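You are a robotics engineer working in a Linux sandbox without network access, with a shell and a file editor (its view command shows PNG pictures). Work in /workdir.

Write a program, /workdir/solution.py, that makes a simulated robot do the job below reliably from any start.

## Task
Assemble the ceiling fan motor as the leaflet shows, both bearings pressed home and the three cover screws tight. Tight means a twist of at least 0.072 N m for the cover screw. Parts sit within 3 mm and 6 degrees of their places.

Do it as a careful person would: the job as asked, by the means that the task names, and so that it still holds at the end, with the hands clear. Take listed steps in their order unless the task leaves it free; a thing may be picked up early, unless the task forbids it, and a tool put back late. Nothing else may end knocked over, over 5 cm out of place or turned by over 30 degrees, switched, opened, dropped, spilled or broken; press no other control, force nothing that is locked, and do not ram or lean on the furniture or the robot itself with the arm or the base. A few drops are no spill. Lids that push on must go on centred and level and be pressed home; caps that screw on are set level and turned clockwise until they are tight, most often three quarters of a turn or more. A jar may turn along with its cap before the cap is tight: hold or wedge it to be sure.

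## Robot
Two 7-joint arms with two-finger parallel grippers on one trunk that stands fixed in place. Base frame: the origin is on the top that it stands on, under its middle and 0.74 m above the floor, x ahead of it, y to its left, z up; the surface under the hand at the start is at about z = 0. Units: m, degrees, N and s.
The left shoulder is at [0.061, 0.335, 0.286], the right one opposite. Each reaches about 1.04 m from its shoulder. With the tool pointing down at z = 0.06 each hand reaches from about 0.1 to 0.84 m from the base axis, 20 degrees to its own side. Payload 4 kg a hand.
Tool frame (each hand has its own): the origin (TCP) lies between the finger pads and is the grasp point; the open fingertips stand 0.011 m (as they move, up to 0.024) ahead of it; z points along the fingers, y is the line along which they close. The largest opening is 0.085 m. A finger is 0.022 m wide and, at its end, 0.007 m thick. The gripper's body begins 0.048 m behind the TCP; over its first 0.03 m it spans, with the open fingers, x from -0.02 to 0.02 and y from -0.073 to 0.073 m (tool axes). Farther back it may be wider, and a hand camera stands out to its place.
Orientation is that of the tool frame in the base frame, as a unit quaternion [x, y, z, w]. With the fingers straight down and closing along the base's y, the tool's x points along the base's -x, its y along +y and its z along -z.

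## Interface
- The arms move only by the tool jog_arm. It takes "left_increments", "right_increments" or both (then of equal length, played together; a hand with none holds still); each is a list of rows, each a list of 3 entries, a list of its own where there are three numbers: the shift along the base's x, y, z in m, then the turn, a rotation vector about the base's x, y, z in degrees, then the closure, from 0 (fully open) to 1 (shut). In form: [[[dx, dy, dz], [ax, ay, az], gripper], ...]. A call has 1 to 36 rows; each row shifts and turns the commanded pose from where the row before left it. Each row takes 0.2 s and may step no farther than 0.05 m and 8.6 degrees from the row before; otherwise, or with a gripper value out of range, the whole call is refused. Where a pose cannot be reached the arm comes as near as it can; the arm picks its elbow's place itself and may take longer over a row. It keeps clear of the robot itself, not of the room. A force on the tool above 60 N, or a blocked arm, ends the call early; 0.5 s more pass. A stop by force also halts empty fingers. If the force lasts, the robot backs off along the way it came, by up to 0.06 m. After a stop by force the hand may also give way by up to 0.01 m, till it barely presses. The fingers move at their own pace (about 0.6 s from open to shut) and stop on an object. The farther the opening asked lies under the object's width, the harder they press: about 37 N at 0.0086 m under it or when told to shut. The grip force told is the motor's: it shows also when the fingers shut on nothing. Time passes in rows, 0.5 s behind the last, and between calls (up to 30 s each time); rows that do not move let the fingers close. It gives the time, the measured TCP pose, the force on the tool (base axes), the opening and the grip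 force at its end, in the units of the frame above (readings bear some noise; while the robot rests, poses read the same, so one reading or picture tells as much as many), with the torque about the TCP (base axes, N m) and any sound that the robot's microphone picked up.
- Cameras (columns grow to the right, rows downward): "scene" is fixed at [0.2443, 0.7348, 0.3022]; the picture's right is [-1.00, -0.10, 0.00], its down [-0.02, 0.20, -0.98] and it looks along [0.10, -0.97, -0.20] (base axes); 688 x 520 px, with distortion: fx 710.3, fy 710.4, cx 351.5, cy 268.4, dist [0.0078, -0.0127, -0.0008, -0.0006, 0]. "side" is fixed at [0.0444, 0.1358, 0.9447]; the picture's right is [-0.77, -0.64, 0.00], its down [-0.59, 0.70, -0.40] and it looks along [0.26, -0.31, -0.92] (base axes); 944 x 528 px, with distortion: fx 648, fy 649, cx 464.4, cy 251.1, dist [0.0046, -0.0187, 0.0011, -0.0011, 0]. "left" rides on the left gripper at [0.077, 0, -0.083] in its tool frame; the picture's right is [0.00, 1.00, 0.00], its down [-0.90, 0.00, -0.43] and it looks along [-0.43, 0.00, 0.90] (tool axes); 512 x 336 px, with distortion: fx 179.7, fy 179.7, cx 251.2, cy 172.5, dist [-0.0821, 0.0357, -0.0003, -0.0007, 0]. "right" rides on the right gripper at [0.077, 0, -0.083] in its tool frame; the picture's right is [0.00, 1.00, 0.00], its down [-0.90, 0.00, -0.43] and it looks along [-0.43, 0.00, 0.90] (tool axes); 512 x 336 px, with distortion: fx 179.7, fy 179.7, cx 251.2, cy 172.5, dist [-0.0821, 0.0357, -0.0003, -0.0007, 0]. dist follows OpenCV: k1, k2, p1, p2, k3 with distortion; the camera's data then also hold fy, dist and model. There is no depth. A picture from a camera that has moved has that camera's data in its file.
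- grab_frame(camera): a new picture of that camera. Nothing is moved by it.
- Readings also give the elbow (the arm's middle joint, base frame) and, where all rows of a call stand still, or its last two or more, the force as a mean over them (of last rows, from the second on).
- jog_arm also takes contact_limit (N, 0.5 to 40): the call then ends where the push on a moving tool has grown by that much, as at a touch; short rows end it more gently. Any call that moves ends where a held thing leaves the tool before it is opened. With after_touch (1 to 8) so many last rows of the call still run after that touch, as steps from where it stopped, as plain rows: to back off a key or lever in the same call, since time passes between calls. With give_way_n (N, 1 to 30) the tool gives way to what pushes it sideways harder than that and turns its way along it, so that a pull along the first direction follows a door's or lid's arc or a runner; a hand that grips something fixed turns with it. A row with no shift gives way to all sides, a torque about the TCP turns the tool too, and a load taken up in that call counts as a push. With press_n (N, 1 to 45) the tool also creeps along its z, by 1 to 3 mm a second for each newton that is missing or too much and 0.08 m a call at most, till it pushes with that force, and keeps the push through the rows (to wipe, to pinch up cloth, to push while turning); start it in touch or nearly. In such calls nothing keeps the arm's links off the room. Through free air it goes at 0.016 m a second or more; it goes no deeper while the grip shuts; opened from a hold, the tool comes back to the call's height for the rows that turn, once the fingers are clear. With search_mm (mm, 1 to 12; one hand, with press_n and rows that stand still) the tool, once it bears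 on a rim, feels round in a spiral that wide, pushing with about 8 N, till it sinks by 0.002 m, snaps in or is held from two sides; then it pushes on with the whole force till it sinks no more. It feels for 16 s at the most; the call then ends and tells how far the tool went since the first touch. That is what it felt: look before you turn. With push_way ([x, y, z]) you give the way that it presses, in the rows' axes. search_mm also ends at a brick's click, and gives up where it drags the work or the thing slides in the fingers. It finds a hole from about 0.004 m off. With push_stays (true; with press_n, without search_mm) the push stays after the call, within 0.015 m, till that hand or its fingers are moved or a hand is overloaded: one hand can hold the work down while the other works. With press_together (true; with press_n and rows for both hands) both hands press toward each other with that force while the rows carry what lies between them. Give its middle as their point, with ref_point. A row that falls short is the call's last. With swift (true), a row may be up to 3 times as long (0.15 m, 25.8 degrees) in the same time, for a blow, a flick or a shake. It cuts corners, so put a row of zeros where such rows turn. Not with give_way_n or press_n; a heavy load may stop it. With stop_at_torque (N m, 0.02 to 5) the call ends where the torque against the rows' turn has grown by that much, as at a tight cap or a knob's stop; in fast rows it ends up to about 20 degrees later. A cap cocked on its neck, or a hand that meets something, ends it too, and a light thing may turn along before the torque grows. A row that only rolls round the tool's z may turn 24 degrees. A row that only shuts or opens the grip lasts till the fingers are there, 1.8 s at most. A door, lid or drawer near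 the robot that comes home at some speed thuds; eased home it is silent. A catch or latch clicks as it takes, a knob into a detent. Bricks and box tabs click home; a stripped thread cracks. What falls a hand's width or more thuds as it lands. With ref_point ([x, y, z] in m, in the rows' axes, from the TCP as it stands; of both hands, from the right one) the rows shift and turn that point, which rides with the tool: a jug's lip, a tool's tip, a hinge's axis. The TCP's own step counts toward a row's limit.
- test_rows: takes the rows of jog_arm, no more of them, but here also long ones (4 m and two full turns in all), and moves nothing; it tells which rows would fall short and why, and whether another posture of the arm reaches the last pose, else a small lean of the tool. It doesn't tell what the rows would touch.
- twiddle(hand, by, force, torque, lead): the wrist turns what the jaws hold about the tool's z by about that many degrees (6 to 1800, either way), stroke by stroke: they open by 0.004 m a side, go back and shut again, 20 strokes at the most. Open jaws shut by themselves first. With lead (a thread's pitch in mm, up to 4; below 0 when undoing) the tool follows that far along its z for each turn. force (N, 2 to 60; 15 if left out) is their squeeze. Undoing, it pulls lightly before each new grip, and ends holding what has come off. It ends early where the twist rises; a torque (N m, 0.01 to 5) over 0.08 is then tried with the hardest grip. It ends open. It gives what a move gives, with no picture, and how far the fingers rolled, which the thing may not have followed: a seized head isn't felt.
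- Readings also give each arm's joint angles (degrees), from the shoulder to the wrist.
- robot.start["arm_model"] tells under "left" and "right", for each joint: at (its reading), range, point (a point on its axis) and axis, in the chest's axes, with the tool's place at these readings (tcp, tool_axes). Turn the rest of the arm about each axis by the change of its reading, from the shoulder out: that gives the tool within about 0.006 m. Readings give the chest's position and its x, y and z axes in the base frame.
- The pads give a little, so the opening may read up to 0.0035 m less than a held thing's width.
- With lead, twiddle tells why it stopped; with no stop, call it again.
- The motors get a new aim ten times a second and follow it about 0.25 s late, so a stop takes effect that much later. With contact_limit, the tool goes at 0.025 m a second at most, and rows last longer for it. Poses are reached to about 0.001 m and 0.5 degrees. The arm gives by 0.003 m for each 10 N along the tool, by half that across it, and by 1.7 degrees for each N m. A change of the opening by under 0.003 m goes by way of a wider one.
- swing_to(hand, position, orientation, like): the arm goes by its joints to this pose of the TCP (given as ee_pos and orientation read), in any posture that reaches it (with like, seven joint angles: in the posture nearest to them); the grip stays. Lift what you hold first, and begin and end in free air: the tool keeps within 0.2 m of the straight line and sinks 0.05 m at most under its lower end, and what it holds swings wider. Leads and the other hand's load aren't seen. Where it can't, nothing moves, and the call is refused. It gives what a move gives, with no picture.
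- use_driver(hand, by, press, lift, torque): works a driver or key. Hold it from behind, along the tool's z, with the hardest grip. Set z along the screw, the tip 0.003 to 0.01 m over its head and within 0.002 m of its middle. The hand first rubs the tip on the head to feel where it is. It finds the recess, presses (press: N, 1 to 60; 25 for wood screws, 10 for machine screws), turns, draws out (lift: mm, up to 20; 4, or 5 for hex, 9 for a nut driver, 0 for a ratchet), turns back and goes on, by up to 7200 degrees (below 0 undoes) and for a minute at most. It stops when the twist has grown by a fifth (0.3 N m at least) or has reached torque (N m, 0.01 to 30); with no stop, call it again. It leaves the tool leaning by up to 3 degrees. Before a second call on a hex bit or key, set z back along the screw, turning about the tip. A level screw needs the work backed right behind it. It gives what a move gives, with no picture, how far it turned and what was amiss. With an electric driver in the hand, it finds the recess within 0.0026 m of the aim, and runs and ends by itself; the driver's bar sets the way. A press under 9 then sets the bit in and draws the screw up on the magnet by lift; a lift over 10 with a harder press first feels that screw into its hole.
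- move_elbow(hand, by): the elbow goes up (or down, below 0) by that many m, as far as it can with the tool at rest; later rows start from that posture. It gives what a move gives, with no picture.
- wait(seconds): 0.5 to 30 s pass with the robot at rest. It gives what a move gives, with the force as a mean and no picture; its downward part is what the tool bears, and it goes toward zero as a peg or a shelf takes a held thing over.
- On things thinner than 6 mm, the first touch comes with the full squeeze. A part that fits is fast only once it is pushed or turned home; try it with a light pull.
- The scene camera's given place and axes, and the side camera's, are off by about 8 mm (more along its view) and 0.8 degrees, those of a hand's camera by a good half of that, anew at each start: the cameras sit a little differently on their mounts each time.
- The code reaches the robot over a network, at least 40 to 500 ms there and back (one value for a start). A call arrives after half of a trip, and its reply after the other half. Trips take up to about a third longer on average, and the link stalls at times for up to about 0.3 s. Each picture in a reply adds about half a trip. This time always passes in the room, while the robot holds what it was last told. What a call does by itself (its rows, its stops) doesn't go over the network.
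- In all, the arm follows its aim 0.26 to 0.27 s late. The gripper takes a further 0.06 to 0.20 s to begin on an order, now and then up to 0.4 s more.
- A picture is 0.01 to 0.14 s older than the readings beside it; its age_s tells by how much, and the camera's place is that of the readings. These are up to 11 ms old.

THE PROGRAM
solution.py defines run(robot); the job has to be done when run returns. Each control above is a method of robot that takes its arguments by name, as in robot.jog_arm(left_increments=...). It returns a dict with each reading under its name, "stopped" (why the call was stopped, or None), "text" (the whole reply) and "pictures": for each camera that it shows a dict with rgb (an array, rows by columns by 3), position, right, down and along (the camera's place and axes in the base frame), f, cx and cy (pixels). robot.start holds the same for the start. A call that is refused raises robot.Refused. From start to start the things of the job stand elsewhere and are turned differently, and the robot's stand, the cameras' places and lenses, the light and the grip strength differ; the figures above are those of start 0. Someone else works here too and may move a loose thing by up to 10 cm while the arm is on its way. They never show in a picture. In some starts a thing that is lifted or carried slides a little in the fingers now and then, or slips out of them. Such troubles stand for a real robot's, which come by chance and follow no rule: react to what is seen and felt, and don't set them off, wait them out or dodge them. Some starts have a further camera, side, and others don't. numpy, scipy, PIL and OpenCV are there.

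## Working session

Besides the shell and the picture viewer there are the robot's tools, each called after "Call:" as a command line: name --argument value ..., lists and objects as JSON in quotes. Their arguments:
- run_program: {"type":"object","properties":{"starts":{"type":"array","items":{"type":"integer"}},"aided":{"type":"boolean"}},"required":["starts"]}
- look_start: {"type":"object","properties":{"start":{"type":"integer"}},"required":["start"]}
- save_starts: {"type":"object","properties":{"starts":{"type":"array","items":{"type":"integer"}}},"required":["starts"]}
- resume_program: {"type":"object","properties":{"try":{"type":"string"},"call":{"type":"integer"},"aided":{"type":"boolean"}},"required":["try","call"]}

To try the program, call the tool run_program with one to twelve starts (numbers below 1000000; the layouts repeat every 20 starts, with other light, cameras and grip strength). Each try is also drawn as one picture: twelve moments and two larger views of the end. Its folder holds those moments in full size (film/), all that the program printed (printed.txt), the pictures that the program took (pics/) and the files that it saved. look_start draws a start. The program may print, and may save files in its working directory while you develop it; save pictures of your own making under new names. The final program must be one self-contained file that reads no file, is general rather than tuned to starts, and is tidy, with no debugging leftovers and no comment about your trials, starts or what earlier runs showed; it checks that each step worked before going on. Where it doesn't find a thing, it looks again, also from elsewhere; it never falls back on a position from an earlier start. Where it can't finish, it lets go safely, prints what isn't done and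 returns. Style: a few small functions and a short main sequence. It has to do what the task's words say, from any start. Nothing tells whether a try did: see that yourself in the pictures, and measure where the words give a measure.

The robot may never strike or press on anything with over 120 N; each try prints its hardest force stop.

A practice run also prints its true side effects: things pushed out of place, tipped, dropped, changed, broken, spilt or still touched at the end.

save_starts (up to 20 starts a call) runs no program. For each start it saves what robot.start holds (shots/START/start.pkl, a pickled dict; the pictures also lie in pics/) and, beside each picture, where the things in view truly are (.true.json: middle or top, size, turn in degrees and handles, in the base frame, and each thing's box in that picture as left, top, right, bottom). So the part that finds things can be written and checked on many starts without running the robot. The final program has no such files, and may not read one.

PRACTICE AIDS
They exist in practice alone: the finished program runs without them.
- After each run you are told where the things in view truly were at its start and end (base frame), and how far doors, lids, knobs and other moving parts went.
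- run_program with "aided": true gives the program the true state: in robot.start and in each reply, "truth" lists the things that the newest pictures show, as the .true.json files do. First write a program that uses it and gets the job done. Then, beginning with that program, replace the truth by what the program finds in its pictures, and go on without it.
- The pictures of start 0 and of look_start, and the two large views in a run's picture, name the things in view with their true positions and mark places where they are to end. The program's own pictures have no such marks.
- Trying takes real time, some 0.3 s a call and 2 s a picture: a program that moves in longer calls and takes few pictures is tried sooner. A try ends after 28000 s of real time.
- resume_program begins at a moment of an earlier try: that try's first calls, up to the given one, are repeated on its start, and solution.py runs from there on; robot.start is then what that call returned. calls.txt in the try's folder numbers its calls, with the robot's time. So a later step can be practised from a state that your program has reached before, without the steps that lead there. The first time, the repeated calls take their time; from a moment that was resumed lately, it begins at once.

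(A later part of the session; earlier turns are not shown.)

```bash
cd /workdir && ls && cat mk.sh && wc -l src/*.py && cat src/motion.py
```

```text
M.pkl
a1.py
a2.py
a3.py
a4.py
ba0.py
c1.py
d1.py
dj.py
dv.py
h1.py
h2.py
lib0.py
m0.pkl
mk.sh
mv.py
old
pics
runs
rv.py
s1.py
s2.py
s3.py
s4.py
sh.py
shots
solution.py
src
start0
t1.py
t10.py
t11.py
t12.py
t13.py
t14.py
t15.py
t16.py
t17.py
t18.py
t19.py
t2.py
t3.py
t4.py
t5.py
t6.py
t7.py
t8.py
t9.py
tab.py
v
vw.py
zm.py
#!/bin/sh
cd /workdir; cat src/motion.py src/vision.py src/parts.py src/cell.py src/job.py src/screws.py src/main.py > solution.py
[ "$1" = final ] || cat src/dev.py src/${1:-main_dev}.py >> solution.py
cd /tmp && python -c "import sys; sys.path.insert(0,'/workdir'); import solution" && python -m pyflakes /workdir/solution.py 2>/dev/null; wc -l /workdir/solution.py
  191 src/cell.py
   74 src/collect.py
  107 src/dev.py
  203 src/job.py
   48 src/main.py
    7 src/main_dev.py
   12 src/main_reach.py
  235 src/motion.py
  145 src/parts.py
  133 src/screws.py
  180 src/vision.py
   52 src/vision0.py
 1387 total
from contextlib import suppress
from dataclasses import dataclass
from functools import partial

import cv2
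import numpy as np
from scipy.ndimage import gaussian_filter, gaussian_filter1d
from scipy.optimize import least_squares
from scipy.spatial.transform import Rotation as Rot

UP = np.array([0.0, 0.0, 1.0])
FLIP = Rot.from_euler('x', 180, degrees=True)
FULL_OPENING = 0.085
UPPER_ARM, FOREARM, WRIST_BEHIND_TCP = 0.415, 0.314, 0.31
WRIST_REACH = (0.252, 0.715)


class Trouble(Exception):
    """A step did not work."""


def turn(axis, degrees):
    return Rot.from_euler(axis, degrees, degrees=True)


def wrap(angle, period=360):
    return (angle + period / 2) % period - period / 2


def bearing_of(vector):
    return np.degrees(np.arctan2(vector[1], vector[0]))


def toward(degrees):
    return np.array([np.cos(np.radians(degrees)), np.sin(np.radians(degrees)), 0.0])


def at_height(point, z):
    return np.array([point[0], point[1], z])


def facing(heading, lean=0.0):
    """Fingers down, the camera on the side of heading, the fingertips leaning to that side."""
    return turn('z', heading) * turn('y', -lean) * FLIP


def tipped_to(axis):
    """The shortest turn that takes the vertical to axis."""
    axis = axis / np.linalg.norm(axis)
    return Rot.from_quat([*np.cross(UP, axis), 1 + axis[2]])


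def tilt_of(rot):
    return np.degrees(np.arccos(min(1, abs(rot.apply(UP)[2]))))


def distance(a, b):
    return np.hypot(a[0] - b[0], a[1] - b[1])


def heading_of(rot):
    quat = (rot * FLIP).as_quat()
    return wrap(2 * np.degrees(np.arctan2(quat[2], quat[3])))


def straight(start, end, rot):
    return [(pos, rot) for pos in np.linspace(start, end, int(np.linalg.norm(end - start) / 0.045) + 2)[1:]]


def fingertip(opening):
    """How far the fingertips stand ahead of the TCP."""
    return np.interp(opening, [0, 0.013, 0.032, 0.043, 0.06, 0.085], [0.0239, 0.0243, 0.0237, 0.0223, 0.0189, 0.011])


def hand_balls(opening):
    """The hand as balls (x, y, z, radius) in the tool frame."""
    balls = [(0, 0, -0.068, 0.021), (0, 0, -0.11, 0.04), (0.08, 0, -0.09, 0.022), (-0.045, 0, -0.115, 0.028)]
    balls += [(0, 0, z, 0.047) for z in (-0.16, -0.22, -0.29)]
    for side in (-1, 1):
        finger = side * (opening / 2 + 0.004)
        balls += [(x, finger, fingertip(opening) - 0.006, 0.006) for x in (-0.005, 0.005)]
        balls += [(0, finger + side * 0.004, -0.005, 0.012), (0, side * (0.03 + opening / 4), -0.035, 0.017),
                  (0, side * 0.03, -0.068, 0.021), (0, side * 0.052, -0.065, 0.021), (0.06, side * 0.025, -0.16, 0.03)]
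    return np.array(balls)


def clearance(pos, rot, balls, posts):
    """The least gap between balls that ride on the tool and upright posts (x, y, radius, top)."""
    middles = pos + rot.apply(balls[:, :3])
    beside = np.linalg.norm(middles[:, None, :2] - posts[:, :2], axis=2) - posts[:, 2]
    above = middles[:, None, 2] - posts[:, 3]
    return (np.hypot(np.maximum(beside, 0), np.maximum(above, 0)) - balls[:, 3:]).min()


class Arm:
    def __init__(self, robot, side):
        self.robot, self.side, self.reading = robot, side, robot.start
        model = robot.start['arm_model'][side]
        self.shoulder = np.add(model['point'][1], robot.start['chest position'])
        self.roll_sign = -np.sign(np.dot(model['axis'][6], model['tool_axes'][2]))
        self.opening = FULL_OPENING
        self.obstacles = {'trunk': [[0, 0, 0.075, 0.12], [0, 0.02, 0.04, 0.5]]}
        self.load = np.zeros((0, 4))
        self.variation = 0

    @property
    def pos(self):
        return np.array(self.reading[self.side + '_ee_pos'])

    @property
    def rot(self):
        return Rot.from_quat(self.reading[self.side + '_orientation'])

    @property
    def width(self):
        return self.reading[self.side + '_grip_width']

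    def posts(self, without=None):
        return np.vstack([posts for thing, posts in self.obstacles.items() if thing != without])

    def azimuth(self, point):
        return bearing_of(np.subtract(point[:2], self.shoulder[:2]))

    def balls(self, opening=None):
        return np.vstack([hand_balls(self.width if opening is None else opening), self.load])

    def rows(self, poses, step=0.045, swivel=8.0):
        rows, pos, rot = [], self.pos, self.rot
        for next_pos, next_rot in poses:
            shift, spin = next_pos - pos, (next_rot * rot.inv()).as_rotvec(degrees=True)
            count = int(np.ceil(max(np.linalg.norm(shift) / step, np.linalg.norm(spin) / swivel, 1e-9)))
            rows += [[(shift / count).tolist(), (spin / count).tolist(), 1 - self.opening / FULL_OPENING]] * count
            pos, rot = next_pos, next_rot
        return rows

    def play(self, rows, **options):
        """Runs rows; gives the reason for an early stop, if any."""
        for first in range(0, len(rows), 36):
            self.reading = self.robot.jog_arm(**{self.side + '_increments': rows[first:first + 36]}, **options)
            if self.reading['stopped']:
                break
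        return self.reading['stopped']

    def move(self, pos, rot=None, step=0.045, **options):
        return self.play(self.rows([(pos, self.rot if rot is None else rot)], step), **options)

    def rest(self, count=2, **options):
        return self.play(self.rows([(self.pos, self.rot)]) * count, **options)

    def fingers(self, opening):
        self.opening = opening
        self.rest(3)

    def settle(self, pos, rot, tolerance=0.0004):
        self.move(pos, rot, 0.02)
        for _ in range(4):
            if np.linalg.norm((pos - self.pos) * [1, 1, 0.5]) > tolerance:
                self.move(self.pos + 0.8 * (pos - self.pos))

    def within_reach(self, pos, rot, easy=False):
        """The nearest place at this height that the wrist reaches; with easy, without the upper arm leaning back."""
        wrist = pos - WRIST_BEHIND_TCP * rot.apply(UP) - self.shoulder
        near, far = np.sqrt(np.maximum(np.square(WRIST_REACH) - wrist[2] ** 2, 0))
        if easy:
            near = max(near, 0.07 + np.sqrt(max(FOREARM ** 2 - (wrist[2] - UPPER_ARM) ** 2, 0)))
        out = np.hypot(*wrist[:2])
        return pos + (np.clip(out, near, far) / out - 1) * at_height(wrist, 0)

    def arc(self, pos, rot, height):
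        """Poses that lead up to height, round the shoulder, and down to the goal, the wrist roll within its range."""
        def polar(p, r, roll):
            heading, azimuth = heading_of(r), self.azimuth(p)
            tilt = (turn('z', -heading) * r * FLIP).as_rotvec(degrees=True)
            return np.r_[distance(p, self.shoulder), azimuth, p[2], roll + wrap(heading - azimuth - roll), tilt]

        start = polar(self.pos, self.rot, self.roll_sign * self.reading[self.side + '_joint angles'][6])
        goal = polar(pos, rot, 0)
        keys = [start, start.copy(), goal.copy(), goal]
        keys[1][2], keys[2][2] = max(height, start[2]), max(height, goal[2])
        poses = [(self.pos, self.rot)]
        for a, b in zip(keys, keys[1:]):
            d = b - a
            length = np.linalg.norm([d[0], np.radians(d[1]) * max(a[0], b[0]), d[2]])
            count = int(np.ceil(max(length / 0.04, np.linalg.norm([d[1] + d[3], *d[4:]]) / 7.5)))
            for q in np.linspace(a, b, count + 1)[1:]:
                r = turn('z', q[1] + q[3]) * Rot.from_rotvec(q[4:], degrees=True) * FLIP
                p = self.within_reach(at_height(self.shoulder, q[2]) + q[0] * toward(q[1]), r, easy=abs(d[1]) > 15)
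                poses += straight(poses[-1][0], p, r)
        return poses[1:] + straight(poses[-1][0], pos, rot)

    def route(self, pos, rot):
        """The lowest arc that passes over what stands on the table."""
        balls, posts = self.balls(), self.posts()
        wanted = min(0.025, clearance(self.pos, self.rot, balls, posts), clearance(pos, rot, balls, posts))
        for height in np.arange(0.09, 0.36, 0.03):
            poses = self.arc(pos, rot, height)
            if min(clearance(p, r, balls, posts) for p, r in poses) >= wanted - 0.002:
                break
        return poses

    def can_follow(self, poses):
        rows = self.rows(poses[::-1][::len(poses) // 30 + 1][::-1], step=1, swivel=90)
        return 'every row is in reach' in self.robot.test_rows(**{self.side + '_increments': rows})['text']

    def travel(self, pos, rot):
        pos = self.within_reach(pos, rot)
        for _ in range(2):
            stopped = self.play(self.rows(self.route(pos, rot)))
            if stopped:
                raise Trouble(stopped)
            if np.linalg.norm(self.pos - pos) < 0.012 and (self.rot * rot.inv()).magnitude() < 0.05:
                return
            self.raise_elbow()
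        raise Trouble('the arm falls short')

    def raise_elbow(self):
        try:
            self.reading = self.robot.move_elbow(hand=self.side, by=0.2)
        except self.robot.Refused:
            pass

    def choose(self, options, opening=None, rise=0.0, without=None):
        """The best of the options (cost, pos, rot) that can be reached from rise above, with room for the hand."""
        balls, posts, ranked = self.balls(opening), self.posts(without), []
        for cost, pos, rot in options:
            if np.linalg.norm(self.within_reach(pos, rot) - pos) < 1e-4:
                gap = min(clearance(pos + UP * z, rot, balls, posts) for z in {0, rise / 2, rise})
                roll = wrap(heading_of(rot) - self.azimuth(pos))
                cost += abs(roll - self.variation) / 30 + max(0, abs(roll) - 120) / 2
                cost += 150 * distance(self.within_reach(pos, rot, easy=True), pos)
                ranked.append((cost + 1500 * max(0, 0.012 - gap) + 100 * max(0, 0.04 - gap), pos, rot))
        for _, pos, rot in sorted(ranked, key=lambda option: option[0])[:40]:
            if self.can_follow(self.route(self.within_reach(pos + UP * rise, rot), rot) + [(pos, rot)]):
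                return pos, rot
        raise Trouble('no pose of the hand reaches it')
```

```bash
cd /workdir && cat src/vision.py src/parts.py
```

```text
CAMERA_IN_TOOL = np.array([0.077, 0.0, -0.083])
CAMERA_AXES = turn('y', -25.5) * turn('z', 90)
LEVEL = Rot.identity()
LIGHTER, REDDER = np.array([1.0, 0, 0]), np.array([0, 1.0, -0.4])


def ramp(value, low, high):
    return np.clip((value - low) / (high - low), 0, 1)


def colour_classes(image):
    """For each kind of surface, how much each pixel looks like it."""
    red, green, blue = np.moveaxis(cv2.GaussianBlur(image, (0, 0), 0.6), -1, 0)
    greenness = (green - np.maximum(red, blue)) / (green + 10)
    warmth, hue = (red - blue) / (red + 10), (green - blue) / np.maximum(red - blue, 1)
    table = ramp(greenness, 0.015, 0.07)
    ruddy = ramp(-greenness, 0.12, 0.28) * ramp(-hue, -0.5, -0.42)
    grey = (1 - table) * ramp(greenness, -0.26, -0.16)
    warm = ramp(warmth, 0.28, 0.44)
    return dict(table=table, thing=1 - table, grey=grey, coloured=1 - grey, ruddy=ruddy, other=1 - ruddy,
                warm=warm, steel=(1 - warm) * (1 - table), wood=ramp(warmth, 0.25, 0.4) * ramp(hue, 0.42, 0.5),
                yellow=ramp(warmth, 0.62, 0.74) * ramp(hue, 0.48, 0.56))


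class View:
    """A picture of the hand camera. mount is the camera's true place and turn relative to its given ones."""

    def __init__(self, picture, opening, mount):
        self.image = picture['rgb'].astype(np.float32)
        self.classes = colour_classes(self.image)
        self.tones = self.image @ np.float32([[0.33, 1.2, 0], [0.34, -1.2, 0.8], [0.33, 0, -0.8]])
        self.given_pos = np.array(picture['position'])
        self.given_rot = Rot.from_matrix(np.array([picture['right'], picture['down'], picture['along']]).T)
        self.tool_rot = self.given_rot * CAMERA_AXES.inv()
        self.tool_pos = self.given_pos - self.tool_rot.apply(CAMERA_IN_TOOL)
        self.focal = np.array([picture['f'], picture.get('fy', picture['f'])])
        self.middle = np.array([picture['cx'], picture['cy']])
        self.lens = picture.get('dist', np.zeros(5))
        self.opening, self.mount = opening, mount

    @property
    def eye(self):
        return self.given_pos + self.given_rot.apply(self.mount[:3])

    def project(self, points):
        local = (points - self.eye) @ (self.given_rot * Rot.from_rotvec(self.mount[3:])).as_matrix()
        depth = np.maximum(local[..., 2], 1e-3)
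        x, y = local[..., 0] / depth, local[..., 1] / depth
        k1, k2, p1, p2 = self.lens[:4]
        r2 = x * x + y * y
        gain = 1 + r2 * (k1 + k2 * r2)
        return self.middle + self.focal * np.stack([x * gain + 2 * p1 * x * y + p2 * (r2 + 2 * x * x),
                                                    y * gain + 2 * p2 * x * y + p1 * (r2 + 2 * y * y)], -1)

    def shows(self, points, margin=0.002):
        """Which points lie in the picture and not behind the fingers."""
        pixels = self.project(points)
        seen = np.all((pixels > 3) & (pixels < np.array(self.image.shape[1::-1]) - 4), -1)
        eye, local = ((p - self.tool_pos) @ self.tool_rot.as_matrix() for p in (self.eye, points))
        for face in (0.011, 0.0, -0.011):
            share = (eye[0] - face) / np.maximum(eye[0] - local[..., 0], 1e-6)
            side = abs(eye[1] + share * (local[..., 1] - eye[1])) - self.opening / 2
            back = fingertip(self.opening) + margin - eye[2] - share * (local[..., 2] - eye[2])
            finger = (back > 0) & (side > -margin) & (side < 0.009 + margin + 0.6 * back)
            seen &= ~((share < 1) & (finger | (back > 0.058)))
        return seen

    def sample(self, image, pixels):
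        pixels = np.clip(pixels, -1e3, 1e4).astype(np.float32)
        return cv2.remap(image, pixels[..., 0], pixels[..., 1], cv2.INTER_CUBIC, borderMode=cv2.BORDER_REPLICATE)


def grid(middle, half, step):
    """Level points round middle, rows along x and columns along y."""
    offsets = np.arange(-round(half / step), round(half / step) + 1) * step
    return middle + np.stack(np.meshgrid(offsets, offsets, [0.0], indexing='ij'), -1)[:, :, 0]


def lightness(view, points):
    return np.log(np.maximum(view.sample(view.tones, view.project(points))[..., 0], 0) + 5)


def band_scores(views, bands, points):
    """At each grid point, how well the rings (inner, outer, height, kind of surface) round it match the pictures."""
    step = points[1, 0, 0] - points[0, 0, 0]
    product = 1.0
    for inner, outer, height, kind in bands:
        radius = np.linalg.norm(grid(np.zeros(3), outer + step, step), axis=-1)
        kernel = np.float32(ramp(radius, inner - step / 2, inner + step / 2) * ramp(-radius, -outer - step / 2, -outer + step / 2))
        match = weight = 0.0
        for view in views:
            raised = points + UP * height
            seen = view.shows(raised, 0.004) * ramp((view.eye[2] - raised[..., 2]) / np.linalg.norm(raised - view.eye, axis=-1), 0.4, 0.8) ** 2
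            match, weight = match + seen * view.sample(view.classes[kind], view.project(raised)), weight + seen
        match, weight = (cv2.filter2D(np.float32(m), -1, kernel / kernel.sum(), borderType=cv2.BORDER_CONSTANT) for m in (match, weight))
        share = np.clip(match, 0, None) / np.maximum(weight, 0.25)
        product = product * (0.25 + 0.75 * share if kind == 'table' else share)
    return product


def peaks(scores, points, apart, count):
    """The best places as (score, point), none within apart of a better one."""
    scores, found = scores.copy(), []
    for _ in range(count):
        best = np.unravel_index(scores.argmax(), scores.shape)
        found.append((scores[best], points[best]))
        scores[np.linalg.norm(points - points[best], axis=-1) < apart] = -np.inf
    return found


def circle_points(radius, height, count):
    angles = np.linspace(0, 2 * np.pi, count, endpoint=False)
    return np.stack([radius * np.cos(angles), radius * np.sin(angles), np.full(count, height)], -1)


def find_edges(view, pos, rot, circle, reach):
    """Follows a circle of a part; gives its points, the edges found near them, their normals and strengths.

    A circle is (radius, height, change), change being how the colour goes on crossing it outward, or None for any way.
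    """
    radius, height, change = circle
    local = circle_points(radius, height, int(np.clip(radius * 2400, 32, 120)))
    world = pos + rot.apply(local)
    pixels = view.project(world)
    along = np.roll(pixels, -1, 0) - np.roll(pixels, 1, 0)
    along /= np.linalg.norm(along, axis=1, keepdims=True) + 1e-9
    across = along[:, ::-1] * [-1, 1]
    offsets = np.arange(-reach - 0.5, reach + 0.51, 0.25)
    lines = pixels[:, None] + across[:, None] * offsets[:, None]
    profile = sum(view.sample(view.tones, lines + along[:, None] * shift) for shift in (-0.7, 0, 0.7)) / 3
    slope = profile[:, 4:] - profile[:, :-4]
    slope = np.linalg.norm(slope, axis=-1) if change is None else slope @ change
    best, each = slope.argmax(1), np.arange(len(slope))
    keep = (best > 0) & (best < slope.shape[1] - 1) & view.shows(world)
    best = np.clip(best, 1, slope.shape[1] - 2)
    before, peak, after = (slope[each, best + i] for i in (-1, 0, 1))
    where = offsets[best + 2] + 0.125 * (before - after) / np.minimum(before - 2 * peak + after, -1e-6)
    keep &= peak > 3
    return local[keep], (pixels + across * where[:, None])[keep], across[keep], ramp(peak[keep], 0, 16)


def fit_circles(views, circles, pos, rot, play, reaches=(3, 2, 1.5), mount_play=0.0):
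    """Moves a part till its circles lie on edges in the views; gives its place, its turn and the share of points that fit.

    play holds the expected error of the first guess along each free way, as rows of shift and turn.
    With mount_play the camera's mount is fitted too.
    """
    play, mount = np.atleast_2d(play), views[0].mount
    first_mount, values = mount.copy(), np.zeros(len(play) + (6 if mount_play else 0))

    def place(values):
        if mount_play:
            mount[:] = first_mount + values[-6:] * mount_play * np.repeat([1, 2], 3)
        change = values[:len(play)] @ play
        return pos + change[:3], Rot.from_rotvec(change[3:]) * rot

    def misses(values):
        p, r = place(values)
        return np.concatenate([np.sum((view.project(p + r.apply(local)) - edge) * normal, 1) for view, (local, edge, normal, _) in marks])

    for reach in reaches:
        marks = [(view, [np.concatenate(column) for column in zip(*(find_edges(view, *place(values), c, reach) for c in circles))])
                 for view in views]
        strength = np.concatenate([mark[3] for _, mark in marks])
        if len(strength) < 8:
            return pos, rot, 0.0
        scale = reach / 4
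        values = least_squares(lambda v: np.r_[np.sqrt(strength) * np.arctan(misses(v) / scale) * scale / 0.5, v], values, max_nfev=12).x
    p, r = place(values)
    possible = sum(view.shows(p + r.apply(circle_points(c[0], c[1], int(np.clip(c[0] * 2400, 32, 120))))).sum()
                   for view in views for c in circles)
    return p, r, np.sum(strength * (abs(misses(values)) < 0.6)) / max(possible, 1)


def slack(shift, rise=0.0, tilt=0.0):
    """Play of a part that stands on something: sideways, up and down, and in its tilt."""
    rows = np.diag([shift, shift, rise, np.radians(tilt), np.radians(tilt), 0])
    return rows[rows.any(1)]


@dataclass(eq=False)
class Part:
    """A round part: how it looks (bands, circles), how it is held (width to aside) and how it goes in (entry to push).

    Heights on the part are counted from its foot; entry, inside and seat are heights of that foot over the table.
    """
    name: str
    radius: float
    height: float
    bands: list
    circles: list
    width: float = 0.0
    opening: float = 0.0
    pinch: float = 0.0
    aside: float = 0.0
    entry: float = 0.0
    inside: float = 0.0
    seat: float = 0.0
    push: float = 10.0

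    @property
    def small(self):
        return self.bands is SMALL_BANDS


SMALL_BANDS = [(0.008, 0.015, 0.009, 'thing'), (0.024, 0.036, 0.003, 'table'), (0.024, 0.03, 0.003, 'table')]
LOWER = Part('lower cover', 0.1, 0.036,
             [(0, 0.044, 0.005, 'grey'), (0.066, 0.081, 0.036, 'grey'), (0.085, 0.094, 0.022, 'wood'), (0.112, 0.13, 0, 'table')],
             [(0.0831, 0.0356, None), (0.0463, 0.005, None), (0.0657, 0.0342, None), (0.0569, 0.027, None)])
BLACK = Part('small black bearing', 0.016, 0.01, SMALL_BANDS,
             [(0.0135, 0.01, LIGHTER), (0.0085, 0.01, -LIGHTER), (0.0161, 0.0097, -2 * REDDER), (0.0059, 0.0097, 2 * REDDER)],
             width=0.032, opening=0.052, pinch=0.0045, entry=0.014, inside=0.012, seat=0.008)
RING = Part('rotor ring', 0.064, 0.018, [(0.053, 0.062, 0.017, 'grey'), (0, 0.038, 0, 'table'), (0.074, 0.09, 0, 'table')],
            [(0.0639, 0.0168, -2 * REDDER - 0.3 * LIGHTER), (0.0513, 0.0166, 2 * REDDER + 0.3 * LIGHTER)],
            width=0.0137, opening=0.032, pinch=0.005, aside=0.0575, entry=0.036, inside=0.034, seat=0.027)
STATOR = Part('stator', 0.05, 0.115,
              [(0.024, 0.043, 0.04, 'ruddy'), (0, 0.016, 0.04, 'other'), (0.052, 0.064, 0.036, 'other'), (0.075, 0.09, 0, 'table')],
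              [(0.046, 0.0385, -REDDER), (0.023, 0.0379, REDDER), (0.0501, 0.0337, None), (0.0073, 0.1146, None)],
              width=0.015, opening=0.045, pinch=0.08, entry=0.03, inside=0.013, seat=0.009)
RED = Part('large red bearing', 0.0175, 0.011, SMALL_BANDS, [(0.015, 0.011, -REDDER), (0.0099, 0.011, REDDER)],
           width=0.035, opening=0.055, pinch=0.002, entry=0.124, inside=0.06, seat=0.054)
UPPER = Part('upper cover', 0.084, 0.042, [(0.024, 0.064, 0.018, 'ruddy'), (0.066, 0.082, 0.005, 'thing'), (0.092, 0.108, 0, 'table')],
             [(0.0846, 0.0038, -REDDER), (0.0421, 0.0223, LIGHTER), (0.0466, 0.0215, -LIGHTER), (0.0083, 0.0416, LIGHTER)],
             width=0.043, opening=0.066, pinch=0.028, entry=0.096, inside=0.039, seat=0.036)
SEAL = Part('dust seal', 0.016, 0.01, SMALL_BANDS, [(0.0158, 0.0097, None), (0.008, 0.0097, LIGHTER + REDDER)],
            width=0.032, opening=0.052, pinch=0.002, entry=0.124, inside=0.082, seat=0.078)
SCREW = Part('screw', 0.0045, 0.016, [(0, 0.0035, 0.014, 'steel'), (0.0062, 0.009, 0.011, 'warm')],
             [(0.0042, 0.014, np.array([0, 1.0, 1.0]))], width=0.009, opening=0.022, entry=0.0405, inside=0.0385, seat=0.035, push=3.5)
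DRIVER = Part('screwdriver', 0.014, 0.157, [(0, 0.009, z, 'yellow') for z in (0.095, 0.125, 0.152)], [],
              width=0.026, opening=0.05, pinch=0.107, entry=0.041, inside=0.012, seat=0.004)
HOLE_CIRCLE, SHAFT_TOP, WORK_RADIUS = 0.0745, 0.124, 0.46
BLOCK_AWAY, BLOCK_TOP, SLOTS, SLOT_DEPTH = 0.145, 0.041, (0.045, 0.015, -0.015), 0.008


def sightings(views, part, middle, half, step, count=4):
    """The likeliest places of a part within half of middle, on the level of middle."""
    points = grid(middle, half + max(band[1] for band in part.bands), step)
    scores = band_scores(views, part.bands, points) * (np.linalg.norm(points - middle, axis=-1) < half)
    return [pos for score, pos in peaks(scores, points, 1.8 * part.radius, count) if score > (0.3 if part.radius < 0.02 and part is not DRIVER else 0.1)]


def small_kind(view, pos):
    """Tells the two bearings and the seal apart by their faces."""
    def mean(image, radius, height):
        return view.sample(image, view.project(pos + circle_points(radius, height, 40))[None]).mean()

    if mean(view.classes['ruddy'], 0.0125, 0.011) > 0.35:
        return RED
    light = view.tones[..., 0].copy()
    round_it = mean(light, 0.026, 0) * mean(light, 0.0143, 0.01) * mean(light, 0.0068, 0.01)
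    return BLACK if mean(light, 0.011, 0.01) ** 3 < 0.85 * round_it else SEAL


def stator_pose(views, pos):
    """The stator may lean on its stub: its coils give a first guess, the end of its shaft a better one."""
    height = 0.039
    circles = [(radius, z - height, change) for radius, z, change in STATOR.circles]
    coils, rot, _ = fit_circles(views, circles[:2], pos + UP * height, LEVEL, slack(0.004, 0.006, 12), (6, 5, 4))
    coils, rot, _ = fit_circles(views, circles[:3], coils, rot, slack(0.002, 0.002, 5), (3, 2, 2))
    length = STATOR.height - height
    ends = grid(coils + length * rot.apply(UP), 0.021, 0.001)
    ends[..., 2] = coils[2] + np.sqrt(np.maximum(length ** 2 - np.sum((ends - coils)[..., :2] ** 2, -1), 0))
    scores = band_scores(views, [(0, 0.006, 0, 'grey'), (0.009, 0.012, 0, 'coloured')], ends)[13:-13, 13:-13]
    score, end = peaks(scores, ends[13:-13, 13:-13], 0.006, 1)[0]
    coils, rot, quality = fit_circles(views, circles, coils, tipped_to(end - coils) if score > 0.3 else rot, slack(0.002, 0.002, 2))
    return coils - height * rot.apply(UP), rot, quality


def measure(views, part, guess, half):
    """The place and turn of a part that lies on the table within half of guess, or None."""
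    for pos in sightings(views, part, at_height(guess, 0), half, 0.001 if part.small else 0.002):
        if part is STATOR:
            pos, rot, quality = stator_pose(views, pos)
        elif part.small and small_kind(views[0], pos) is not part:
            continue
        else:
            pos, rot, quality = fit_circles(views, part.circles, pos, LEVEL, slack(0.003), (6, 4, 3, 2, 1.5)[part.small:])
        if quality > 0.28:
            return pos, rot


def hole_angle(views, pos, rot, height, tone):
    """The bearing of one of a cover's three screw holes, which show as dips of tone along their circle."""
    points = np.stack([pos + rot.apply(circle_points(HOLE_CIRCLE + d, height, 3600)) for d in (-0.001, 0, 0.001)])
    dips = counts = 0
    for view in views:
        level = np.log(np.maximum(view.sample(view.tones, view.project(points)) @ tone, 0).mean(0) + 10)
        seen = gaussian_filter1d(1.0 * view.shows(points[1]), 40, mode='wrap') > 0.98
        dips = dips + seen * (gaussian_filter1d(level, 40, mode='wrap') - gaussian_filter1d(level, 13, mode='wrap'))
        counts = counts + seen
    dips = dips / np.maximum(counts, 1)
    best = np.sqrt(np.maximum(dips, 0)).reshape(3, -1).sum(0).argmax()
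    near = (best + np.arange(-20, 21) + 1200 * np.arange(3)[:, None]) % 3600
    clear = (counts[near].min(1) > 0) & (dips[near].max(1) > 0.05)
    if not clear.any():
        raise Trouble('the screw holes do not show')
    return (best - 20 + dips[near].argmax(1)[clear].mean()) / 10


def fit_holder(view, slots):
    """The screwdriver's hole in the block, in line with the three empty screw holes that lie near slots."""
    found = []
    for slot in slots:
        points = grid(slot, 0.016, 0.00025)
        light = lightness(view, points)
        dark = gaussian_filter(light, 12) - gaussian_filter(light, 5)
        found.append(peaks(dark * (np.linalg.norm(points - slot, axis=-1) < 0.01), points, 0, 1)[0][1])
    first, middle, last = found
    if abs(distance(first, last) - 0.06) > 0.002 or distance(first + last, 2 * middle) > 0.002:
        raise Trouble('the holes in the block do not show')
    return np.mean(found, 0) + 0.063 * toward(bearing_of(last - first))


def fit_tip(view, reach):
    """The screwdriver's tip in the tool frame, where its dark end stands out against the wood of the block."""
    points = grid(UP * reach, 0.018, 0.0005)
    light = gaussian_filter(lightness(view, view.tool_pos + points @ view.tool_rot.as_matrix().T), (1.5, 2.5))
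    edge = np.roll(light, -2, 0) - np.roll(light, 2, 0)
    edge -= np.maximum(np.roll(edge, 12, 1), np.roll(edge, -12, 1))
    strength, end = peaks(edge[12:-12, 30:-30], points[12:-12, 30:-30], 0, 1)[0]
    if strength < 0.04:
        raise Trouble('the tip of the screwdriver does not show')
    return end - [0.001, 0, 0]
```

```bash
cd /workdir && cat src/cell.py src/job.py
```

```text
LEANS = (0, 8, -8, 15, -15, 22, -22, 30, -30, 38, -38)


class Cell(Arm):
    """The working arm with its camera, and what it knows of the table."""

    def __init__(self, robot):
        super().__init__(robot, 'right')
        self.idle_arm = Arm(robot, 'left')
        self.mount, self.bias = np.zeros(6), np.zeros(3)
        self.guesses = {}
        self.centre = self.kit = self.holes = self.holder = self.held = None

    @property
    def foot(self):
        """The foot of the part in the hand."""
        return self.pos + self.bias + self.rot.apply(self.held[0])

    def look(self):
        self.reading = self.robot.wait(seconds=0.5)
        view = View(self.robot.grab_frame(camera=self.side)['pictures'][self.side], self.width, self.mount)
        self.bias = view.tool_pos - self.pos
        return view

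    def look_at(self, point, away, swivel=0, lean=0, aside=(0.012, 0)):
        """A view with point that far ahead of the TCP, from the clear pose nearest to the one asked for."""
        options = []
        for more_swivel in (0, 20, -20, 45, -45, 90, -90):
            for more_lean in (0, 12, -12, 25, -25, 38, -38):
                rot = facing(self.azimuth(point) + self.variation + swivel + more_swivel, np.clip(lean + more_lean, -38, 38))
                options += [(abs(more_swivel) / 10 + abs(more_lean) / 5 + 60 * farther, point - rot.apply([*aside, away + farther]), rot)
                            for farther in (0, 0.04, 0.08)]
        self.travel(*self.choose(options))
        return self.look()

    def overview(self, azimuth, reach, lean):
        azimuth += self.variation / 3
        self.travel(at_height(self.shoulder, 0.34) + reach * toward(azimuth), facing(azimuth, lean))
        return self.look()

    def remember(self, part, pos):
        self.guesses[part] = pos
        self.obstacles[part] = [[*pos[:2], part.radius, part.height]]

    def motor_is(self, *outline):
        """Notes the motor's outline as pairs of radius and top."""
        self.obstacles['motor'] = [[*self.centre[:2], radius, top] for radius, top in outline]

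    def in_kit(self, along, across, z=0.0):
        """A point given from the motor's axis, along the way to the screw block and to the left of that."""
        return at_height(self.centre, z) + along * toward(self.kit) + across * toward(self.kit + 90)

    def sink(self, by, limit=4, step=0.0015):
        return self.move(self.pos - UP * by, step=step, contact_limit=limit)

    def rise(self, by):
        return self.move(self.pos + UP * by, step=0.01)

    def aim(self, point):
        """Brings the foot of the held part to point."""
        for _ in range(5):
            miss = point - self.foot
            if np.linalg.norm(miss * [1, 1, 0.3]) < 0.0003 or self.move(self.pos + 0.85 * miss, step=0.004, contact_limit=5):
                break

    def hold(self, part, pos, rot):
        """Notes where a part is, in the tool frame."""
        self.held = self.rot.inv().apply(pos - self.pos - self.bias), self.rot.inv() * rot
        rim = self.held[0] + self.held[1].apply(circle_points(max(part.radius - 0.012, 0), 0.012, 12))
        self.load = np.c_[rim, np.full(len(rim), 0.013)]
        self.obstacles.pop(part, None)

    def holds(self, part):
        return self.held is not None and abs(self.width - part.width) < 0.004

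    def release(self, opening):
        self.fingers(opening)
        self.held, self.load = None, np.zeros((0, 4))


def park(arm, azimuth):
    arm.play(arm.rows(arm.arc(at_height(arm.shoulder, 0.42) + 0.3 * toward(azimuth), facing(azimuth), 0.42)))


def unfold(cell):
    """Brings the working arm into a posture with its elbow up."""
    cell.move(at_height(cell.pos, 0.38))
    try:
        cell.reading = cell.robot.swing_to(hand=cell.side, position=(at_height(cell.shoulder, 0.36) + 0.4 * toward(0)).tolist(),
                                           orientation=facing(0).as_quat().tolist(), like=[0, 10, 0, 90, 0, 80, 0])
    except cell.robot.Refused:
        cell.raise_elbow()


def map_table(cell, views):
    """Notes where the kit and the big parts stand, and keeps the hand off them and off the leaflet."""
    for part in (DRIVER, UPPER, RING, STATOR):
        for pos in sightings(views, part, cell.centre, 0.2 if part is DRIVER else WORK_RADIUS, 0.003, 1):
            cell.remember(part, pos)
    if DRIVER not in cell.guesses:
        raise Trouble('the screwdriver is not to be seen')
    cell.kit = bearing_of(cell.guesses[DRIVER] - cell.centre) + 18.3
    cell.obstacles['block'] = [[*cell.in_kit(BLOCK_AWAY, across)[:2], 0.02, 0.049] for across in np.arange(-0.05, 0.07, 0.02)]
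    cell.obstacles['leaflet'] = [[*cell.in_kit(along, across)[:2], 0.04, top] for across in np.arange(-0.18, 0.19, 0.06)
                                 for along, top in ((0.23, 0.07), (0.28, 0.15), (0.34, 0.27))]
    cell.motor_is((LOWER.radius, LOWER.height))


def calibrate(cell):
    """Finds how the camera really sits on the hand, from views of the lower cover."""
    views = [cell.look_at(cell.centre + UP * 0.02, *way) for way in (
        (0.14, -120, 0, (0.012, 0.07)), (0.13, -65, 22, (0.012, -0.06)), (0.14, 0, -15, (0.05, 0)),
        (0.19, 0, 20, (-0.02, 0.07)), (0.12, 65, 20, (0.012, 0.06)), (0.13, 120, -10, (0.012, -0.07)))]
    tries = []
    for shift in np.vstack([np.zeros(3), 0.008 * np.eye(3), -0.008 * np.eye(3)]):
        cell.mount[:] = np.r_[shift, 0, 0, 0]
        pos = (sightings(views, LOWER, cell.centre, 0.05, 0.002, 1) or [cell.centre])[0]
        pos, _, _ = fit_circles(views, LOWER.circles[:2], pos, LEVEL, slack(0.01), (10, 7, 5), mount_play=0.005)
        pos, _, quality = fit_circles(views, LOWER.circles, pos, LEVEL, slack(0.01), (5, 4, 3, 2, 1.5), mount_play=0.005)
        tries.append((quality, pos, cell.mount.copy()))
        if quality > 0.75:
            break
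    quality, cell.centre, cell.mount[:] = max(tries, key=lambda entry: entry[0])
    if quality < 0.5:
        raise Trouble('the lower cover does not show clearly')


def survey(cell):
    park(cell.idle_arm, -20)
    unfold(cell)
    views = [cell.overview(*way) for way in ((5, 0.37, -3), (-35, 0.37, -5), (-10, 0.56, 12), (40, 0.37, -3))]
    found = sightings(views, LOWER, at_height(cell.shoulder, 0) + 0.35 * toward(15), 0.4, 0.003, 1)
    if not found:
        raise Trouble('the lower cover is not to be seen')
    cell.centre = found[0]
    map_table(cell, views)
    if (at_height(cell.idle_arm.shoulder, 0) + 0.3 * toward(70) - cell.centre) @ toward(cell.kit) < 0.1:
        park(cell.idle_arm, 70)
    views.append(cell.overview(68, 0.46, 0))
    map_table(cell, views)
    calibrate(cell)
    map_table(cell, views)
    for guess in sightings(views, BLACK, cell.centre, WORK_RADIUS, 0.002, 5):
        if not {BLACK, RED, SEAL} <= set(cell.guesses):
            note_small_part(cell, guess)


def note_small_part(cell, guess):
    try:
        view = cell.look_at(at_height(guess, 0.01), 0.11)
    except Trouble:
        return
    for part in {BLACK, RED, SEAL} - set(cell.guesses):
        found = measure([view], part, guess, 0.02)
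        if found:
            cell.remember(part, found[0])


def places_to_try(cell, part):
    """Where the part was last seen, then whatever looks like it in views from all round the motor."""
    if part in cell.guesses:
        yield cell.guesses[part]
    for radius, away in ((0.22, 0.25), (0.34, 0.18)):
        for angle in range(70, 291, 44):
            try:
                view = cell.look_at(cell.centre + radius * toward(cell.kit + angle), away)
            except Trouble:
                continue
            yield from sightings([view], part, cell.centre, WORK_RADIUS, 0.002, 3)


def inspect(cell, part, guess):
    if part is STATOR:
        views = [cell.look_at(at_height(guess, 0.06), 0.125, swivel, lean, (0.02, 0)) for swivel, lean in ((-80, -5), (80, -5), (0, 15))]
    else:
        views = [cell.look_at(at_height(guess, 0.01), 0.11 if part.small else 0.15)]
    return measure(views, part, guess, 0.03) or measure(views, part, guess, 0.12)


def find(cell, part):
    for guess in places_to_try(cell, part):
        try:
            found = inspect(cell, part, guess)
        except Trouble:
            continue
        if found:
            cell.remember(part, found[0] + found[1].apply(UP) * part.height / 2)
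            return found
    raise Trouble(f'the {part.name} is not to be seen')


HOVER = 0.035
ANY_TURN = range(0, 360, 15)
PECKS = np.vstack([np.zeros(3), circle_points(0.0013, 0, 7)[np.arange(7) * 3 % 7], circle_points(0.0026, 0, 12)])


def grasps(part, pos, rot):
    """Poses of the hand (cost, pos, rot) that hold a part; a leaning finger touches it near its lower corner."""
    for heading in ANY_TURN:
        for lean in LEANS:
            hand = rot * facing(heading, lean)
            along = 0 if part.aside else -0.007 * np.clip(lean / 20, -1, 1)
            height = part.pinch + (0.011 - abs(along)) * abs(np.sin(np.radians(lean)))
            cost = abs(lean) / 12 + tilt_of(hand) / 2.5 + 10 * abs(hand.apply([0, 1, 0])[2])
            for aside in {part.aside, -part.aside}:
                yield cost, pos + rot.apply(UP * height) - hand.apply([along, aside, fingertip(part.width)]), hand


def close_on(cell, part, goal, hand, axis=UP):
    """Comes down along axis to goal and grips."""
    if not cell.move(goal + 0.008 * axis, hand, step=0.005, contact_limit=5):
        cell.settle(goal + 0.008 * axis, hand)
        cell.move(goal, step=0.002, contact_limit=4)
    if np.linalg.norm(cell.pos - goal) > 0.0025:
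        raise Trouble(f'the fingers met something beside the {part.name}')
    cell.fingers(0)
    if abs(cell.width - part.width) > 0.004:
        raise Trouble(f'the fingers missed the {part.name}')


def look_in_hand(cell, part):
    """Sees how the part really sits between the fingers, where it can swing about the line of their grip."""
    view = cell.look()
    x, y, z = cell.rot.as_matrix().T
    pivot, rot = cell.pos + z * 0.021, cell.rot * cell.held[1]
    hanging = (tipped_to(UP - y * y[2]) * tipped_to(rot.apply(UP)).inv()).as_rotvec()
    fits = []
    for share in (0, 0.7, 1) if part is STATOR else (0,):
        swing = Rot.from_rotvec(share * hanging)
        lever = swing.apply(cell.foot - pivot)
        play = [np.r_[way * size, 0, 0, 0] for way, size in ((x, 0.0015), (y, 0.0004), (z, 0.0007))]
        play += [np.r_[np.cross(way, lever), way] * np.radians(size) for way, size in ((y, 0.7 if part.small else 2), (x, 0.5))]
        fits.append(fit_circles([view], part.circles, pivot + lever, swing * rot, play, (6, 4, 3, 2, 1.5)[part.small:]))
    pos, rot, quality = max(fits, key=lambda fit: fit[2])
    if quality < (0.15 if part.small else 0.2) or not cell.holds(part):
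        raise Trouble(f'the {part.name} has slid in the fingers')
    cell.hold(part, pos, rot)


def pick(cell, part, pos, rot, stands_on=None):
    above = max(part.height, part.entry - part.seat if stands_on else 0) - part.pinch + (0.02 if part is STATOR else 0.04)
    goal, hand = cell.choose(grasps(part, pos, rot), part.opening, above, without=stands_on or part)
    cell.opening = part.opening
    cell.travel(goal + above * UP, hand)
    view = cell.look()
    seen, _, quality = fit_circles([view], part.circles, pos, rot, slack(0.0015))
    if quality < 0.2:
        raise Trouble(f'the {part.name} has moved')
    if part is UPPER:
        rot = turn('z', hole_angle([view], seen, LEVEL, 0.0045, REDDER))
    close_on(cell, part, goal + seen - pos - cell.bias, hand)
    cell.hold(part, seen, rot)
    if cell.rise(0.03):
        raise Trouble(f'the {part.name} did not come up')
    look_in_hand(cell, part)


def upright_poses(held, target, turns=ANY_TURN):
    """Poses of the hand (cost, pos, rot) in which a part held like this stands upright on target."""
    hands = [turn('z', angle) * held[1].inv() for angle in turns]
    return [(0, target - hand.apply(held[0]), hand) for hand in hands]


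def carry(cell, part, target, turns=ANY_TURN, over='motor'):
    """Brings the held part upright over target; gives the turn about the vertical that it has there."""
    above = max(part.entry, 0.045) + HOVER - target[2]
    goal, hand = cell.choose(upright_poses(cell.held, target, turns), None, above, over)
    cell.travel(goal + UP * above, hand)
    return hand * cell.held[1]


def insert(cell, part, target, upright):
    """Lowers the held part into its seat and lets go; where it catches, it is pushed a little, then tried just beside."""
    cell.move(cell.pos, upright * cell.held[1].inv())
    height = part.entry + 0.005
    for offset in PECKS:
        cell.aim(at_height(target, height) + offset)
        for force in sorted({3.5, part.push}):
            cell.sink(cell.foot[2] - part.seat + 0.002, force)
            if cell.foot[2] < part.inside or not cell.holds(part):
                return cell.release(part.width + (0.009 if part is SCREW else 0.012))
        cell.rise(0.003)
        height = cell.foot[2]
    raise Trouble(f'the {part.name} does not go in')


def place(cell, part, target, turns=ANY_TURN):
    pick(cell, part, *find(cell, part))
    upright = carry(cell, part, at_height(target, part.seat), turns)
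    look_in_hand(cell, part)
    insert(cell, part, target, upright)
    cell.rise(max(part.entry + 0.035 - cell.pos[2], 0.04))


def set_down(cell, part):
    """Puts a part that is still in the hand back where it was taken."""
    cell.rise(max(part.entry + HOVER - cell.foot[2], 0.01))
    with suppress(Trouble):
        carry(cell, part, at_height(cell.guesses[part], 0), over='block' if part is SCREW else None)
    if cell.width > part.width / 2:
        cell.sink(cell.foot[2] + 0.01, step=0.003)
    cell.remember(part, cell.foot)


def press(cell, top, opening, force, above):
    """Presses on a level top with the fingertips; gives how much higher it is than it should be."""
    goal = top + UP * fingertip(opening)
    goal, hand = cell.choose([(0, goal, facing(heading)) for heading in ANY_TURN], opening, above, 'motor')
    cell.opening = opening
    cell.travel(goal + UP * above, hand)
    cell.settle(goal + UP * above - cell.bias, hand)
    if not cell.sink(above - 0.006, step=0.005):
        cell.sink(0.011, 3, 0.001)
    cell.rest(6, press_n=force)
    excess = cell.pos[2] - goal[2]
    cell.rise(above)
    return excess


def press_home(cell, part, centre, opening, above, forces=(10, 20)):
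    for force in forces:
        if abs(press(cell, at_height(centre, part.seat + part.height), opening, force, above)) < 0.0016:
            return
    raise Trouble(f'the {part.name} does not go home')


def view_motor(cell, circles, height=0.0, top=0.03):
    """Measures anew where the motor stands, for it has some play in its nest."""
    views = [cell.look_at(at_height(cell.centre, top), 0.11, swivel, 8) for swivel in (-75, 75)]
    pos, _, quality = fit_circles(views, circles, at_height(cell.centre, height), LEVEL, slack(0.002), (4, 3, 2, 1.5))
    if quality < 0.3:
        raise Trouble('the motor does not look as it should')
    cell.centre = at_height(pos, 0)
    return views


def view_shaft(cell):
    """Gives the end of the shaft, and notes the bearing of a screw hole in the lower cover."""
    views = view_motor(cell, LOWER.circles[:1], top=0.075)
    cell.holes = hole_angle(views, cell.centre, LEVEL, LOWER.height, LIGHTER)
    pos, rot, quality = fit_circles(views, STATOR.circles, at_height(cell.centre, STATOR.seat), LEVEL, slack(0.0005, 0, 0.5))
    if quality < 0.15:
        raise Trouble('the stator does not stand upright')
    return pos + rot.apply(UP) * STATOR.height


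def fit_black_bearing(cell):
    place(cell, BLACK, cell.centre)
    press_home(cell, BLACK, cell.centre, 0.016, 0.03, (25, 40))


def fit_ring(cell):
    view_motor(cell, LOWER.circles)
    place(cell, RING, cell.centre)
    cell.motor_is((LOWER.radius, RING.seat + RING.height))
    for angle in (0, 120, 240):
        press_home(cell, RING, cell.centre + RING.aside * toward(cell.kit + 180 + angle), 0.0, 0.015)


def fit_stator(cell):
    view_motor(cell, LOWER.circles[:2])
    place(cell, STATOR, cell.centre)
    cell.motor_is((LOWER.radius, RING.seat + RING.height), (0.01, SHAFT_TOP))
    press_home(cell, STATOR, cell.centre, 0.0, 0.015)


def fit_red_bearing(cell):
    shaft = view_shaft(cell)
    place(cell, RED, shaft)
    press_home(cell, RED, shaft, 0.021, 0.075, (25, 40))


def fit_upper_cover(cell):
    """Where its holes miss those of the lower cover, it is taken off again."""
    place(cell, UPPER, view_shaft(cell), cell.holes + np.array([0, 120, 240]))
    cell.motor_is((LOWER.radius, 0.045), (0.067, 0.058), (0.022, 0.078), (0.01, SHAFT_TOP))
    try:
        press_home(cell, UPPER, cell.centre, 0.023, 0.06)
        views = view_motor(cell, UPPER.circles, UPPER.seat, 0.075)
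        twist = wrap(hole_angle(views, at_height(cell.centre, UPPER.seat), LEVEL, 0.0045, REDDER) - cell.holes, 120)
        if abs(twist) > 1.2:
            raise Trouble('the holes of the two covers do not line up')
    except Trouble:
        pick(cell, UPPER, at_height(cell.centre, UPPER.seat), LEVEL, stands_on='motor')
        raise
    cell.holes = cell.kit + 180 + wrap(cell.holes + twist / 2 - cell.kit - 180, 120)


def fit_seal(cell):
    view_motor(cell, UPPER.circles, UPPER.seat, 0.075)
    place(cell, SEAL, cell.centre)
    press_home(cell, SEAL, cell.centre, 0.021, 0.05)
```

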